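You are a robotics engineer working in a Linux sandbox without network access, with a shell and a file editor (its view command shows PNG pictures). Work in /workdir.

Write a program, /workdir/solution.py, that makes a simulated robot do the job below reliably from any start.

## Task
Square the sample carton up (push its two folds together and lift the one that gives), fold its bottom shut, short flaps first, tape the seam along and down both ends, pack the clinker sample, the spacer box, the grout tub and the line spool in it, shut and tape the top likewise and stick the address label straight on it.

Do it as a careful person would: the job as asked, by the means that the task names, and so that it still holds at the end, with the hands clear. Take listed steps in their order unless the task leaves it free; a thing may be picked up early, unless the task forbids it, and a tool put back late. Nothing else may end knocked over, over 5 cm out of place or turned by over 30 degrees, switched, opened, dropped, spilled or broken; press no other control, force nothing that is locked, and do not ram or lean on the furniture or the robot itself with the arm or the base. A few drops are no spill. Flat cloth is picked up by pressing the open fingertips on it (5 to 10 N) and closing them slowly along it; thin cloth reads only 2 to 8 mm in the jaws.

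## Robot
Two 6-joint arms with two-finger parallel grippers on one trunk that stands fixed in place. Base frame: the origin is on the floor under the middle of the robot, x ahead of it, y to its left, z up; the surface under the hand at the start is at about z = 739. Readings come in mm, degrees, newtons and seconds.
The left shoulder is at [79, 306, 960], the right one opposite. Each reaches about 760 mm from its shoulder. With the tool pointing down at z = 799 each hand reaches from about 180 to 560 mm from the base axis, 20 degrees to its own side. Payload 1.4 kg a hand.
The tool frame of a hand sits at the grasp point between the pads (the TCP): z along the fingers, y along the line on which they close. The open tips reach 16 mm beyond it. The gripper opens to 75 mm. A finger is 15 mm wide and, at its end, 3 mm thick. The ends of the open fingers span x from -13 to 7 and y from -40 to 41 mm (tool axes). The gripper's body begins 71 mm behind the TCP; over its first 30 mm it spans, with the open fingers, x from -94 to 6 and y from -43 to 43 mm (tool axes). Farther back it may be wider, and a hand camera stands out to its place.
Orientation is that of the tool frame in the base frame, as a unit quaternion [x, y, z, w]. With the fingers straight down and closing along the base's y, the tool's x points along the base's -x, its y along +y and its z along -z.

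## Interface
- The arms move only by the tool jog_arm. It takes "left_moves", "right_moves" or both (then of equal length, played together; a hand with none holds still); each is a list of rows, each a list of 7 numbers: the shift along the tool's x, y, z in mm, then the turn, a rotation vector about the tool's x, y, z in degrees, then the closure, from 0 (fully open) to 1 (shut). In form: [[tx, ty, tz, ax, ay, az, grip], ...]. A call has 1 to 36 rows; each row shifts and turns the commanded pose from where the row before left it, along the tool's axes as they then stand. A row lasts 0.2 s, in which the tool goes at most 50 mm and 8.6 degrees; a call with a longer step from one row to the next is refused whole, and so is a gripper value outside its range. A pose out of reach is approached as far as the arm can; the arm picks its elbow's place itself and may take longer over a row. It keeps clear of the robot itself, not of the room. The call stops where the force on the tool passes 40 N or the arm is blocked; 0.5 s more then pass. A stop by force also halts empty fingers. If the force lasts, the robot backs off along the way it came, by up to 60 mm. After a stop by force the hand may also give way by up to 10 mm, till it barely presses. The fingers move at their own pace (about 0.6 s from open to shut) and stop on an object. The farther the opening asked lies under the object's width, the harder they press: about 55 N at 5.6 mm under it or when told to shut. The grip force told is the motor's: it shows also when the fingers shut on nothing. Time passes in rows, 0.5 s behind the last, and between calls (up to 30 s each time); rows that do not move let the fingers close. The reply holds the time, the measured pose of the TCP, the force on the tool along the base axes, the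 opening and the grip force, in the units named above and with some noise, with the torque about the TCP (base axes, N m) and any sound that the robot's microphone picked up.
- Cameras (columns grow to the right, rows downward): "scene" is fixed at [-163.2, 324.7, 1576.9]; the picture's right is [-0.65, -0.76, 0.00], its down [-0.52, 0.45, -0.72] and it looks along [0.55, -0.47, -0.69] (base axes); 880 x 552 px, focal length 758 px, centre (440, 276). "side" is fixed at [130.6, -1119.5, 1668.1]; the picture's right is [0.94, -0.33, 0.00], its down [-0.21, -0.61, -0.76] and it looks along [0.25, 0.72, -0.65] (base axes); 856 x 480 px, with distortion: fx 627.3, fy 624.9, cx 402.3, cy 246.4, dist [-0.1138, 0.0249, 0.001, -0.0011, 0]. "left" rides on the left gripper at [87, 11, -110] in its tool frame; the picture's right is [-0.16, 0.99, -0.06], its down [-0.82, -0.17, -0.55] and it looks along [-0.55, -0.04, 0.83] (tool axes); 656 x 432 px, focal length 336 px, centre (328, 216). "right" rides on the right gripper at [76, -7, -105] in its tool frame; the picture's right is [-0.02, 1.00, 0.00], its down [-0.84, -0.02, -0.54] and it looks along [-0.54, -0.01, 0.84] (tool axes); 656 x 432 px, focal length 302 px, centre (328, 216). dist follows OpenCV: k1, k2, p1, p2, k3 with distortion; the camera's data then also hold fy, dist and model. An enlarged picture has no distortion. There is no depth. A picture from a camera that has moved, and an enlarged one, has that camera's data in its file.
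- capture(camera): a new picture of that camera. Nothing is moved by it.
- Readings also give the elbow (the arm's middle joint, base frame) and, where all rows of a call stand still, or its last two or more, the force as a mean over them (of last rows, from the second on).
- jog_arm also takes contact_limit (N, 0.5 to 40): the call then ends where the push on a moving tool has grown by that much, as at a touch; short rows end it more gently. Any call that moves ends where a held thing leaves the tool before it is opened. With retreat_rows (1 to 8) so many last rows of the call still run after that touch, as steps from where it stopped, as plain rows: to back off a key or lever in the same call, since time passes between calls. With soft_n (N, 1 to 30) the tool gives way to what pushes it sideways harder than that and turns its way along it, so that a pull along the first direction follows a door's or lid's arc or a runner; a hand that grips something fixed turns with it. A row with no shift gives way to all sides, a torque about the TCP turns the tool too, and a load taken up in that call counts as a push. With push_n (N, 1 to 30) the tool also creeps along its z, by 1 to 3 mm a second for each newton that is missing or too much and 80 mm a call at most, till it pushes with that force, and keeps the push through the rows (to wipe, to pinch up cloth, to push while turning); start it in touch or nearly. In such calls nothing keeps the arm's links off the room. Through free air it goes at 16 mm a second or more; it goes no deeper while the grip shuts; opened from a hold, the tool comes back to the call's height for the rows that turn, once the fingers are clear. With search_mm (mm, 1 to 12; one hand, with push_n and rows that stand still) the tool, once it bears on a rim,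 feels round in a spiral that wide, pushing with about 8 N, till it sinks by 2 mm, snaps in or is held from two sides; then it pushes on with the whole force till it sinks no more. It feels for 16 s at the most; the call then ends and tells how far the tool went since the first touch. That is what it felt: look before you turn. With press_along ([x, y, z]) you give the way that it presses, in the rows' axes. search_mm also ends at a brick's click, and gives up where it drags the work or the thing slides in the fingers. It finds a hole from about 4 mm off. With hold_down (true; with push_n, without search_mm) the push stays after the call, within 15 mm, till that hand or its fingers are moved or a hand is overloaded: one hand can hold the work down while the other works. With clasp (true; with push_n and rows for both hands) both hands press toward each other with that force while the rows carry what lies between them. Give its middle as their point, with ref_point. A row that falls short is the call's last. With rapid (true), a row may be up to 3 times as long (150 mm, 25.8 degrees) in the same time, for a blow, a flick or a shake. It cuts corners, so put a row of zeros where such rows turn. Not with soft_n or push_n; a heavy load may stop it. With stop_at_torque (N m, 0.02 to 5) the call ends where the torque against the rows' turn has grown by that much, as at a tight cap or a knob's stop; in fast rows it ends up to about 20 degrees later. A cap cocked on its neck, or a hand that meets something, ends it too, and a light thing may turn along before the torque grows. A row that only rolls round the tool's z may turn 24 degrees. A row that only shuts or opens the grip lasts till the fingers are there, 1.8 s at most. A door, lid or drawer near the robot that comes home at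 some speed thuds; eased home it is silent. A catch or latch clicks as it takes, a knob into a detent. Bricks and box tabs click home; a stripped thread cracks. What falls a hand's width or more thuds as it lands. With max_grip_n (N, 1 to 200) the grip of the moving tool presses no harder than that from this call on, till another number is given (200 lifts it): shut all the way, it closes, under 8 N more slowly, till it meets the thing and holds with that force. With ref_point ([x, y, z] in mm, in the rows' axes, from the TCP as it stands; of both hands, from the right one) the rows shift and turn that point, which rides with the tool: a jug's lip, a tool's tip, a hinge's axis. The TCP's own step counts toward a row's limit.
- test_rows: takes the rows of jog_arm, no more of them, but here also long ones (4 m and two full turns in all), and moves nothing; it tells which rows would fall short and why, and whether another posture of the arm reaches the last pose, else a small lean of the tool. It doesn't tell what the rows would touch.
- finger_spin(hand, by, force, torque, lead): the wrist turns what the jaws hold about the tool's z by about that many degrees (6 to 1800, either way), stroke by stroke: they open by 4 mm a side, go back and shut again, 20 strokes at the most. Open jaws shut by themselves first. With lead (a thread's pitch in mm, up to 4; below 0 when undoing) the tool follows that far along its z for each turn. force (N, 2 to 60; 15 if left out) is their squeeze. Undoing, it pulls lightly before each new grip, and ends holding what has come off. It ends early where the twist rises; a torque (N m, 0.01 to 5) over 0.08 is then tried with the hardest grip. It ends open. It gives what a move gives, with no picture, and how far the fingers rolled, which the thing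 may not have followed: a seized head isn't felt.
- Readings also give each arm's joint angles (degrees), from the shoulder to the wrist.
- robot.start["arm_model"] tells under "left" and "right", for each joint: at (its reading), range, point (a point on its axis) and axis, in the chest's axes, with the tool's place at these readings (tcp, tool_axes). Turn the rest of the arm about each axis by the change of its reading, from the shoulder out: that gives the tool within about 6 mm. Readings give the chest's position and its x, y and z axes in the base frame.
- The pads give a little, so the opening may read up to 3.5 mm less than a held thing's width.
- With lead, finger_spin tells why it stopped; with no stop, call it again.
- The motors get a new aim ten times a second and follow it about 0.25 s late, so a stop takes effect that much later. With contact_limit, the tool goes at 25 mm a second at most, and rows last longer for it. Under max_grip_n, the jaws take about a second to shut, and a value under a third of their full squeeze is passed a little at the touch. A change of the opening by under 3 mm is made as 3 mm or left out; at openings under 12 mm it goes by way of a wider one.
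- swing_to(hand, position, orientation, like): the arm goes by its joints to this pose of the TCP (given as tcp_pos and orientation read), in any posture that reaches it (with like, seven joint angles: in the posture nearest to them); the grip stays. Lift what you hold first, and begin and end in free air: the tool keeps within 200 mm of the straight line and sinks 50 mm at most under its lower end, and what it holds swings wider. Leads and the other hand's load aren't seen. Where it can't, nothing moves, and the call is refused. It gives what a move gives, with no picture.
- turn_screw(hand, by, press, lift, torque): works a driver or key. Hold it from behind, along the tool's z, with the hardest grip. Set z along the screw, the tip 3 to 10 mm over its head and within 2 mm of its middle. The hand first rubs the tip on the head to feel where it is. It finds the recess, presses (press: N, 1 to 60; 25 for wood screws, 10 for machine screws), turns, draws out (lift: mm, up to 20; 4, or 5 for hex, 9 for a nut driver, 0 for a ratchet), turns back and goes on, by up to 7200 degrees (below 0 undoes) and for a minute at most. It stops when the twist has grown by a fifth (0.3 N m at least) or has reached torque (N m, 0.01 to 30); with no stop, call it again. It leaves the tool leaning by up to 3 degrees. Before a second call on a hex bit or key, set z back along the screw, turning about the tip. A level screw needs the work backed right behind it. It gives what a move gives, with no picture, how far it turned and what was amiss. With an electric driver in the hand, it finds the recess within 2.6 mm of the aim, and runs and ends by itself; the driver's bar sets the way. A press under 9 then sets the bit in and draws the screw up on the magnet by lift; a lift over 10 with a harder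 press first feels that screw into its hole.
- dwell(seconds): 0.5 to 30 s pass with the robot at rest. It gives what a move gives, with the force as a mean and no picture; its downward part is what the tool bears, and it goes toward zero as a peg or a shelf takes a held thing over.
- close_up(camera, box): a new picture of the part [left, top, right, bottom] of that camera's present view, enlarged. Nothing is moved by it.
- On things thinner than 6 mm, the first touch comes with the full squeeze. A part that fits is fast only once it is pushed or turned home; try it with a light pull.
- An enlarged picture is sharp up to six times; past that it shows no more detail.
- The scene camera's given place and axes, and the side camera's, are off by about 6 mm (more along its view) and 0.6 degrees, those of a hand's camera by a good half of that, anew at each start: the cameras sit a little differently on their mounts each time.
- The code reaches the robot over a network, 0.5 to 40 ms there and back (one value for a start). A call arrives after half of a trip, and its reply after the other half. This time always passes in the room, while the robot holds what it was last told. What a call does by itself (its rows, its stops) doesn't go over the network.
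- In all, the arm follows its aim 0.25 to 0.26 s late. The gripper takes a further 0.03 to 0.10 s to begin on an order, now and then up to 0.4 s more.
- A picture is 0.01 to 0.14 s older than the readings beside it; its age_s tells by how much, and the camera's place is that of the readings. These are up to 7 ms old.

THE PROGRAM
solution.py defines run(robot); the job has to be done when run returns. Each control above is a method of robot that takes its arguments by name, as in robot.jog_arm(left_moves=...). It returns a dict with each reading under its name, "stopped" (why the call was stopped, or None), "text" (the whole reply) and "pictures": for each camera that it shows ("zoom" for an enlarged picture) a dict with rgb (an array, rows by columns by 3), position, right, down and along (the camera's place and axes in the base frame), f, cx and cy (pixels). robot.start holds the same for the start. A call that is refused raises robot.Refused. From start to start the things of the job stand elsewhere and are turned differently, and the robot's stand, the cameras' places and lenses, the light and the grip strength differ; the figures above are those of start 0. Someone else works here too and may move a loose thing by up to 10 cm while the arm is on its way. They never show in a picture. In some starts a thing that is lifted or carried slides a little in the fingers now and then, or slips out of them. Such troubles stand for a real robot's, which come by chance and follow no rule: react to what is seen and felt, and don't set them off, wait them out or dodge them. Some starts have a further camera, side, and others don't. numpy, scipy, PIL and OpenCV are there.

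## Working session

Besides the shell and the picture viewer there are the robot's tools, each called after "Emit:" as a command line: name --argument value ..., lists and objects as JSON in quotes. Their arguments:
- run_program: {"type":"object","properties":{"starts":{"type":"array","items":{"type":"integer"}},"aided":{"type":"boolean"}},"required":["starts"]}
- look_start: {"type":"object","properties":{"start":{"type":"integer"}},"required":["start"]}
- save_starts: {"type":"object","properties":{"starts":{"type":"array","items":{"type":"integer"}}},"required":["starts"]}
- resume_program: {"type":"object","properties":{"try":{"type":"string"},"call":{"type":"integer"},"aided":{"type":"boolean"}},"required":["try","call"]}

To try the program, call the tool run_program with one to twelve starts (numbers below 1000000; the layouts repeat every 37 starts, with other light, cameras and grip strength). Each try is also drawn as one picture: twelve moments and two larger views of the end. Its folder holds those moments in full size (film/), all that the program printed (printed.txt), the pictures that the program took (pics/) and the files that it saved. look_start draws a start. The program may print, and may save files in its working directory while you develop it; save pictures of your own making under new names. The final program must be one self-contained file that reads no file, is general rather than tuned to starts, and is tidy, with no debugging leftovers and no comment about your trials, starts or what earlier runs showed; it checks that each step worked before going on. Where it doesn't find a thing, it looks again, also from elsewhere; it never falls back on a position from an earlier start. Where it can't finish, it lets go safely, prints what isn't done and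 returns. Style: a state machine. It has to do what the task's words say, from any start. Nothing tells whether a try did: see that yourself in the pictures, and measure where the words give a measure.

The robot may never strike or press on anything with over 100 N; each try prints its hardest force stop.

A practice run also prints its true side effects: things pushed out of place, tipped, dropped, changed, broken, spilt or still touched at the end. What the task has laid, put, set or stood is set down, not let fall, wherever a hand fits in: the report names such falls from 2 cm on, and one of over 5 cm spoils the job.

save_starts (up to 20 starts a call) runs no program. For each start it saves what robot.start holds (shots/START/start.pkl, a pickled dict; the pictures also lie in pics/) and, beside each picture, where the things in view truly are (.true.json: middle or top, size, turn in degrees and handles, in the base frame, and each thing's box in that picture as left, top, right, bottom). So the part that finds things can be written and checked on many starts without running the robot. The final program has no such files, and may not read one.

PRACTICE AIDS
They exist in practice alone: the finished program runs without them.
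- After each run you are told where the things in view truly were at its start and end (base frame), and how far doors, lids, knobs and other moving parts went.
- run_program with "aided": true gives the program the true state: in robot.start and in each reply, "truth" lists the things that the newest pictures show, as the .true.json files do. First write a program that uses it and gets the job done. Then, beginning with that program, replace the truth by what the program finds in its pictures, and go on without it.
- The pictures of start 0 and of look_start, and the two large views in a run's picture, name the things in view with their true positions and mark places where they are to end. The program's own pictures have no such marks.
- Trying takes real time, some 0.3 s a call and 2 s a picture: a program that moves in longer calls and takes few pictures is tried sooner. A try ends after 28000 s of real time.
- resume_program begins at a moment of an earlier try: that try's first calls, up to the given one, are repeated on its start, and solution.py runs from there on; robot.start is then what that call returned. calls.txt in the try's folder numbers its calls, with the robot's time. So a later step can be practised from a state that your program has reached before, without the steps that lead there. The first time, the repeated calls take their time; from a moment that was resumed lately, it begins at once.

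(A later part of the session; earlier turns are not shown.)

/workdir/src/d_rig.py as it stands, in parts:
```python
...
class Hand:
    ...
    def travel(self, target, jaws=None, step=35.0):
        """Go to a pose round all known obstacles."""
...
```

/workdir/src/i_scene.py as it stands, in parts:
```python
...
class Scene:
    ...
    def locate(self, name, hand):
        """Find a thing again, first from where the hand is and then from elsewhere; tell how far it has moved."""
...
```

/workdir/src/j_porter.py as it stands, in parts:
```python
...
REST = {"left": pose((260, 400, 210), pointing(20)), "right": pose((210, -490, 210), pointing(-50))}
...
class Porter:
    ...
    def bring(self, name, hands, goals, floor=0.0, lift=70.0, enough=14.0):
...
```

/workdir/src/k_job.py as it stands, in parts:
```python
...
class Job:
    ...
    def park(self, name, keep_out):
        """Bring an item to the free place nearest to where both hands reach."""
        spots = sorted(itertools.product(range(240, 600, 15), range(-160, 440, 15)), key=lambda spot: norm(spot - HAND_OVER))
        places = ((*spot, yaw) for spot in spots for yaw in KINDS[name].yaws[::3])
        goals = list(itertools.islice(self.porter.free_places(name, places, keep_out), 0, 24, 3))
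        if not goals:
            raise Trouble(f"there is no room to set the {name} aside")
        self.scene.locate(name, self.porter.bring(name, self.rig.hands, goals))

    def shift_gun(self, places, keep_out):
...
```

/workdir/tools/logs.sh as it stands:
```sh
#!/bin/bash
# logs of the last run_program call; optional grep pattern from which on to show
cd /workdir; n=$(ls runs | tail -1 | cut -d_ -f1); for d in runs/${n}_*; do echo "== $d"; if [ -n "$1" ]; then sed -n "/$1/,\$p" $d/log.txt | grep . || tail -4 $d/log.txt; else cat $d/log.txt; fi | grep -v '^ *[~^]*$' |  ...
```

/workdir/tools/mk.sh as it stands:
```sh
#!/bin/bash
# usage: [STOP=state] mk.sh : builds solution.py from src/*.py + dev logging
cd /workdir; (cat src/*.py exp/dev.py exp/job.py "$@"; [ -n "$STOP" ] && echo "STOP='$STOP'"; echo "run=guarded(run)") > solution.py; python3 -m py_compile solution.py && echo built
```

```bash
cd /workdir && python3 - <<'EOF'
p='src/k_job.py'; s=open(p).read()
s=s.replace('''        self.scene.locate(name, self.porter.bring(name, self.rig.hands, goals))
''','''        hand = self.porter.bring(name, self.rig.hands, goals)
        self.scene.locate(name, hand)
        hand.travel(REST[hand.side])
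''')
open(p,'w').write(s)
EOF
tools/mk.sh
```

```text
built
```

Emit:
run_program --starts '[30,18,2]' --aided true

```text
start 30: the program ran to its end; ended at 290 s after 198 calls; force stops 0; side effects: none; picture: runs/067_start30/film.png
truly, at the start (base frame, mm): sample carton middle [522.0, -287.0, 741.0], turned -58.0 degrees; clinker sample middle [405.0, -96.0, 751.0], turned -4.0 degrees; sample carton inside top [484.0, -310.0, 823.0], turned -58.0 degrees; spacer box middle [412.0, 156.0, 758.0], turned 4.0 degrees; grout tub middle [441.0, 64.0, 757.0], turned -7.0 degrees; line spool middle [348.0, 4.0, 757.0], turned -35.0 degrees; address label middle [533.0, -7.0, 815.0], turned -98.0 degrees; sample carton left bottom flap middle [431.0, -307.0, 748.0], turned to 0.0 degrees (shut 90.0, open 0.0); sample carton front bottom flap middle [444.0, -335.0, 741.0], turned to 0.0 degrees (shut 90.0, open 0.0); sample carton left wall middle [506.0, -261.0, 748.0], turned to 2.0 degrees (shut 90.0, open 0.0); sample carton left top flap middle [580.0, -215.0, 748.0], turned to 0.0 degrees (shut 90.0, open 0.0); sample carton back bottom flap middle [528.0, -471.0, 751.0], turned to 0.0 degrees (shut 90.0, open 0.0); sample carton front top flap middle [599.0, -239.0, 741.0], turned to 0.0 degrees (shut 90.0, open 0.0); crayon pack middle [573.0, 239.0, 750.0], turned 12.0 degrees; sample carton right bottom flap middle [547.0, -494.0, 744.0], turned to -0.0 degrees (shut 90.0, open 0.0); sample carton back wall middle [606.0, -423.0, 751.0], turned to 178.0 degrees (shut 90.0, open 0.0)
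truly, at the end (base frame, mm): clinker sample middle [386.0, 246.0, 751.0], turned -1.0 degrees; sample carton inside top [427.0, -280.0, 823.0], turned -90.0 degrees; spacer box middle [412.0, 156.0, 758.0], turned 4.0 degrees; grout tub middle [441.0, 64.0, 757.0], turned -7.0 degrees; line spool middle [348.0, 4.0, 757.0], turned -35.0 degrees; address label middle [533.0, -7.0, 815.0], turned -98.0 degrees; sample carton left bottom flap middle [384.0, -249.0, 748.0], turned to 0.0 degrees (shut 90.0, open 0.0); sample carton front bottom flap middle [380.0, -280.0, 741.0], turned to 0.0 degrees (shut 90.0, open 0.0); sample carton back bottom flap middle [380.0, -439.0, 750.0], turned to 0.5 degrees (shut 90.0, open 0.0); sample carton left wall middle [472.0, -250.0, 748.0], turned to 2.0 degrees (shut 90.0, open 0.0); sample carton right bottom flap middle [384.0, -470.0, 744.0], turned to -0.1 degrees (shut 90.0, open 0.0); sample carton back wall middle [471.0, -440.0, 751.0], turned to 178.0 degrees (shut 90.0, open 0.0); sample carton right wall middle [471.0, -470.0, 744.0], turned to 2.0 degrees (shut 90.0, open 0.0); sample carton left top flap middle [559.0, -250.0, 748.0], turned to 0.0 degrees (shut 90.0, open 0.0); label feeder middle [559.0, -11.0, 777.0], turned -98.0 degrees; sample carton front top flap middle [563.0, -280.0, 741.0], turned to 0.0 degrees (shut 90.0, open 0.0)
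truly, parts that move: sample carton left bottom flap turns from 90 (shut) to 0 (open) degrees: 0 at the start, 0 to 0 on the way, 0 at the end; sample carton front bottom flap turns from 90 (shut) to 0 (open) degrees: 0 at the start, 0 to 0 on the way, 0 at the end; sample carton left wall turns from 90 (shut) to 0 (open) degrees: 2 at the start, 2 to 2 on the way, 2 at the end; sample carton left top flap turns from 90 (shut) to 0 (open) degrees: 0 at the start, 0 to 0 on the way, 0 at the end; sample carton back bottom flap turns from 90 (shut) to 0 (open) degrees: 0 at the start, 0 to 0.5 on the way, 0.5 at the end; sample carton front top flap turns from 90 (shut) to 0 (open) degrees: 0 at the start, 0 to 0 on the way, 0 at the end; sample carton right bottom flap turns from 90 (shut) to 0 (open) degrees: -0 at the start, -0.1 to -0 on the way, -0.1 at the end; sample carton back wall turns from 90 (shut) to 0 (open) degrees: 178 at the start, 178 to 178 on the way, 178 at the end

start 18: the program ran to its end; ended at 243 s after 173 calls; force stops 0; side effects: none; picture: runs/067_start18/film.png
truly, at the start (base frame, mm): clinker sample middle [281.0, 183.0, 757.0], turned -94.0 degrees; sample carton inside top [469.0, -137.0, 828.0], turned -119.0 degrees; spacer box middle [416.0, 210.0, 763.0], turned -167.0 degrees; grout tub middle [409.0, 50.0, 764.0], turned -106.0 degrees; line spool middle [314.0, 18.0, 764.0], turned 92.0 degrees; address label middle [523.0, 51.0, 820.0], turned -85.0 degrees; sample carton front bottom flap middle [429.0, -114.0, 747.0], turned to 0.0 degrees (shut 90.0, open 0.0); sample carton back bottom flap middle [351.0, -254.0, 756.0], turned to 0.0 degrees (shut 90.0, open 0.0); sample carton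 left bottom flap middle [447.0, -90.0, 753.0], turned to 0.0 degrees (shut 90.0, open 0.0); sample carton right bottom flap middle [340.0, -282.0, 749.0], turned to -0.0 degrees (shut 90.0, open 0.0); sample carton back wall middle [431.0, -298.0, 756.0], turned to 178.0 degrees (shut 90.0, open 0.0); sample carton left wall middle [523.0, -132.0, 753.0], turned to 2.0 degrees (shut 90.0, open 0.0); sample carton right wall middle [416.0, -325.0, 749.0], turned to 2.0 degrees (shut 90.0, open 0.0); crayon pack middle [455.0, 303.0, 755.0], turned 11.0 degrees; label feeder middle [549.0, 53.0, 782.0], turned -85.0 degrees; sample carton left top flap middle [600.0, -174.0, 753.0], turned to 0.0 degrees (shut 90.0, open 0.0)
truly, at the end (base frame, mm): clinker sample middle [281.0, 183.0, 757.0], turned -94.0 degrees; sample carton inside top [453.0, -146.0, 828.0], turned -111.0 degrees; spacer box middle [416.0, 210.0, 763.0], turned -167.0 degrees; grout tub middle [409.0, 50.0, 764.0], turned -106.0 degrees; line spool middle [314.0, 18.0, 764.0], turned 92.0 degrees; address label middle [523.0, 51.0, 820.0], turned -85.0 degrees; sample carton front bottom flap middle [409.0, -129.0, 747.0], turned to 0.0 degrees (shut 90.0, open 0.0); sample carton left bottom flap middle [423.0, -103.0, 753.0], turned to 0.0 degrees (shut 90.0, open 0.0); sample carton back bottom flap middle [351.0, -278.0, 756.0], turned to -0.0 degrees (shut 90.0, open 0.0); sample carton left wall middle [505.0, -134.0, 753.0], turned to 2.0 degrees (shut 90.0, open 0.0); sample carton right bottom flap middle [344.0, -308.0, 749.0], turned to 0.0 degrees (shut 90.0, open 0.0); sample carton right wall middle [425.0, -340.0, 749.0], turned to 2.0 degrees (shut 90.0, open 0.0); sample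 carton back wall middle [436.0, -311.0, 756.0], turned to 178.0 degrees (shut 90.0, open 0.0); sample carton right top flap middle [507.0, -371.0, 749.0], turned to 0.0 degrees (shut 90.0, open 0.0); red tape gun middle [397.0, -645.0, 774.0], turned 32.0 degrees; sample carton back top flap middle [521.0, -345.0, 756.0], turned to -0.0 degrees (shut 90.0, open 0.0)
truly, parts that move: sample carton front bottom flap turns from 90 (shut) to 0 (open) degrees: 0 at the start, 0 to 0 on the way, 0 at the end; sample carton back bottom flap turns from 90 (shut) to 0 (open) degrees: 0 at the start, 0 to 0 on the way, -0 at the end; sample carton left bottom flap turns from 90 (shut) to 0 (open) degrees: 0 at the start, 0 to 0 on the way, 0 at the end; sample carton right bottom flap turns from 90 (shut) to 0 (open) degrees: -0 at the start, -0 to -0 on the way, 0 at the end; sample carton back wall turns from 90 (shut) to 0 (open) degrees: 178 at the start, 178 to 178 on the way, 178 at the end; sample carton left wall turns from 90 (shut) to 0 (open) degrees: 2 at the start, 2 to 2 on the way, 2 at the end; sample carton right wall turns from 90 (shut) to 0 (open) degrees: 2 at the start, 2 to 2 on the way, 2 at the end; sample carton left top flap turns from 90 (shut) to 0 (open) degrees: 0 at the start, 0 to 0 on the way, 0 at the end

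start 2: the program ran to its end; ended at 412 s after 326 calls; force stops 0; side effects: none; picture: runs/067_start2/film.png
truly, at the start (base frame, mm): sample carton middle [464.0, -227.0, 736.0], turned -54.0 degrees; clinker sample middle [412.0, -7.0, 747.0], turned -177.0 degrees; sample carton inside top [428.0, -253.0, 818.0], turned -54.0 degrees; spacer box middle [496.0, 95.0, 751.0], turned -67.0 degrees; grout tub middle [356.0, 69.0, 754.0], turned 119.0 degrees; line spool middle [510.0, -17.0, 753.0], turned 60.0 degrees; address label middle [612.0, 21.0, 809.0], turned -78.0 degrees; sample carton left bottom flap middle [375.0, -254.0, 743.0], turned to 0.0 degrees (shut 90.0, open 0.0); sample carton front bottom flap middle [390.0, -281.0, 736.0], turned to 0.0 degrees (shut 90.0, open 0.0); sample carton left wall middle [446.0, -203.0, 743.0], turned to 2.0 degrees (shut 90.0, open 0.0); sample carton left top flap middle [517.0, -151.0, 743.0], turned to 0.0 degrees (shut 90.0, open 0.0); sample carton back bottom flap middle [484.0, -410.0, 746.0], turned to 0.0 degrees (shut 90.0, open 0.0); sample carton front top flap middle [538.0, -173.0, 736.0], turned to 0.0 degrees (shut 90.0, open 0.0); sample carton back wall middle [558.0, -356.0, 746.0], turned to 178.0 degrees (shut 90.0, open 0.0); sample carton right bottom flap middle [505.0, -432.0, 739.0], turned to -0.0 degrees (shut 90.0, open 0.0); sample carton back top flap middle [632.0, -303.0, 746.0], turned to 0.0 degrees (shut 90.0, open 0.0)
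truly, at the end (base frame, mm): sample carton middle [497.0, -205.0, 866.0], turned -58.0 degrees; clinker sample middle [386.0, 157.0, 747.0], turned -180.0 degrees; sample carton inside top [567.0, -161.0, 910.0], turned -58.0 degrees; spacer box middle [496.0, 95.0, 751.0], turned -67.0 degrees; grout tub middle [356.0, 69.0, 754.0], turned 119.0 degrees; line spool middle [356.0, -7.0, 753.0], turned 62.0 degrees; address label middle [612.0, 21.0, 809.0], turned -78.0 degrees; sample carton left bottom flap middle [512.0, -76.0, 953.0], turned to -0.0 degrees (shut 90.0, open 0.0); sample carton front bottom flap middle [497.0, -205.0, 957.0], turned to -0.3 degrees (shut 90.0, open 0.0); sample carton left wall middle [512.0, -76.0, 866.0], turned to 81.9 degrees (shut 90.0, open 0.0); sample carton left top flap middle [512.0, -76.0, 778.0], turned to 0.0 degrees (shut 90.0, open 0.0); sample carton back bottom flap middle [645.0, -138.0, 957.0], turned to 2.5 degrees (shut 90.0, open 0.0); sample carton front top flap middle [498.0, -204.0, 774.0], turned to 1.2 degrees (shut 90.0, open 0.0); sample carton right bottom flap middle [632.0, -266.0, 953.0], turned to -1.1 degrees (shut 90.0, open 0.0); sample carton back wall middle [646.0, -137.0, 866.0], turned to 98.1 degrees (shut 90.0, open 0.0); sample carton right wall middle [632.0, -265.0, 866.0], turned to 81.9 degrees (shut 90.0, open 0.0)
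truly, parts that move: sample carton left bottom flap turns from 90 (shut) to 0 (open) degrees: 0 at the start, 0 to 0 on the way, -0 at the end; sample carton front bottom flap turns from 90 (shut) to 0 (open) degrees: 0 at the start, -0.3 to 0.2 on the way, -0.3 at the end; sample carton left wall turns from 90 (shut) to 0 (open) degrees: 2 at the start, 2 to 135 on the way, 81.9 at the end; sample carton left top flap turns from 90 (shut) to 0 (open) degrees: 0 at the start, 0 to 0 on the way, 0 at the end; sample carton back bottom flap turns from 90 (shut) to 0 (open) degrees: 0 at the start, -4.7 to 15.1 on the way, 2.5 at the end; sample carton front top flap turns from 90 (shut) to 0 (open) degrees: 0 at the start, 0 to 1.2 on the way, 1.2 at the end; sample carton back wall turns from 90 (shut) to 0 (open) degrees: 178 at the start, 45 to 178 on the way, 98.1 at the end; sample carton right bottom flap turns from 90 (shut) to 0 (open) degrees: -0 at the start, -1.1 to -0 on the way, -1.1 at the end
```

```bash
cd /workdir && tools/logs.sh
```

```text
== runs/067_start18
1 SURVEY
  gauge (-8 0 0) 0.3 resid 1.2 W (470, -225, 28) ['scene', 'side']
117 CLEAR
  126 find tape gun (507 -526 2) q0.55 err (1 2 -1)
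  154 find tape gun (417 -618 32) q0.56 err (-89 -90 29)
154 CLEAR
154 DRAW
  165 drawn (-15 -15 0) (-4 -11 -10) d(-1 -9 1)(8 0 0) W2 L(12 -11 4)f(6 2 3) R(-3 -219 -57)f(2 1 3) 
    old=getattr(cls,name); new=functools.wraps(old)(lambda *a,**k:f(old,*a,**k)); setattr(cls,name,new)
  File "solution.py", line 1764, in _
    e=self.places[name][:3]-true_place(name) if TRUTH and ok else np.zeros(3); e[2]=wrap(e[2],180)*(len(KINDS[name].yaws)>1)
  File "solution.py", line 1728, in true_place
    t=TRUTH[{'tape gun':'red tape gun','spare roll':'spare tape roll','label feeder':'address label'}.get(n,n)]; p=vec(*t['centre']); yaw=t['yaw']
KeyError: 'sample carton'
== runs/067_start2
1 SURVEY
  gauge (-11 -1 0) 0.1 resid 1.4 W (470, -225, 28) ['scene', 'side']
117 CLEAR
  126 find clinker sample (400 -8 3) q0.63 err (-1 0 0)
  153 find clinker sample (375 157 0) q0.64 err (0 0 1)
155 CLEAR
  168 find line spool (499 -18 0) q0.58 err (0 0 0)
  205 find line spool (345 -8 0) q0.57 err (0 0 0)
207 CLEAR
207 DRAW
  220 drawn (13 10 -4) (-1 0 0) d(0 12 12)(-17 0 0) W2 L(4 156 -2)f(5 -1 -1) R(6 -146 1)f(7 -1 -5) 
  229 find sample carton (454 -214 20) q0.51 err (-1 1 0)
  goal (445 -220 20)
229 CLEAR
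229 SQUARE
  274 span -3.7 d(49 26 6)(-1 0 0) W40 L(-54 170 -9)f(6 9 0) R(54 -169 -10)f(5 -10 0) 
  285 over d(-23 66 1)(-1 0 0) W135 R(57 -62 -7)f(4 -2 0) 
  297 track (445 -206 18) W89 (0 0 0 0) q0.48 | true d(0 -1 -1)(0 0 0) W89 F 0 0 0 0
297 STAND
  306 light d(0 0 -4)(0 0 0) W90 F 0 0 0 -5 R(80 2 97)f(0 0 0)w16.6 
  311 pinch d(52 -3 -17)(3 28 2) W88 F 0 0 0 -2 R(83 1 97)f(-1 1 0)w2.6 
   >> # 314 right hand out of reach, approached as far as the arm can row 1 (row 1: the arm can't take that pose from this posture; short by 0.0 mm and 6.0 degrees)
  327 track (488 -202 31) W79 (-1 0 3 5) q0.18 | true d(78 -11 1)(0 0 1) W82 F 0 -1 0 2
== runs/067_start30
1 SURVEY
  gauge (1 0 0) 0.1 resid 1.3 W (445, -250, 25) ['scene', 'side']
117 CLEAR
  128 find clinker sample (404 -95 -3) q0.65 err (-2 1 1)
  155 find clinker sample (388 247 -1) q0.50 err (1 1 0)
157 CLEAR
157 DRAW
  170 drawn (-5 10 -7) (4 -6 1) d(0 19 70)(-23 0 0) W2 L(3 184 2)f(9 -1 -1) R(7 -53 71)f(6 -3 -4) 
  179 find sample carton (482 -299 9) q0.61 err (0 -2 0)
  goal (465 -280 0)
179 CLEAR
179 DRAW
  190 drawn (5 9 -6) (1 -1 2) d(0 21 19)(-9 0 0) W2 L(3 163 43)f(7 -4 -3) R(7 -146 -2)f(8 -2 -4) 
    old=getattr(cls,name); new=functools.wraps(old)(lambda *a,**k:f(old,*a,**k)); setattr(cls,name,new)
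  File "solution.py", line 1764, in _
    e=self.places[name][:3]-true_place(name) if TRUTH and ok else np.zeros(3); e[2]=wrap(e[2],180)*(len(KINDS[name].yaws)>1)
  File "solution.py", line 1728, in true_place
    t=TRUTH[{'tape gun':'red tape gun','spare roll':'spare tape roll','label feeder':'address label'}.get(n,n)]; p=vec(*t['centre']); yaw=t['yaw']
KeyError: 'sample carton'
```

```bash
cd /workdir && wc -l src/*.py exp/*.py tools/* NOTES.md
```

```text
   130 src/a_base.py
   201 src/b_arm.py
    60 src/c_view.py
   239 src/d_rig.py
   135 src/e_calib.py
   156 src/f_find.py
    87 src/g_things.py
    94 src/h_poses.py
   116 src/i_scene.py
   132 src/j_porter.py
   111 src/j_squaring.py
   194 src/k_job.py
    49 exp/dev.py
    85 exp/job.py
    13 exp/s1.py
    24 exp/t1.py
    24 tools/ba0.py
    31 tools/ba1.py
    17 tools/body.py
    28 tools/cam.py
    20 tools/draw.py
    50 tools/dry.py
    37 tools/dry_extra.py
    10 tools/fitk.py
     2 tools/last.sh
     3 tools/logs.sh
     3 tools/mk.sh
    24 tools/mock.py
    13 tools/mont.py
    13 tools/r2.py
    16 tools/r3.py
    10 tools/reach.py
     3 tools/res.py
    17 tools/sv.py
    16 tools/tops.py
     9 tools/truth.py
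    61 NOTES.md
  2233 total
```

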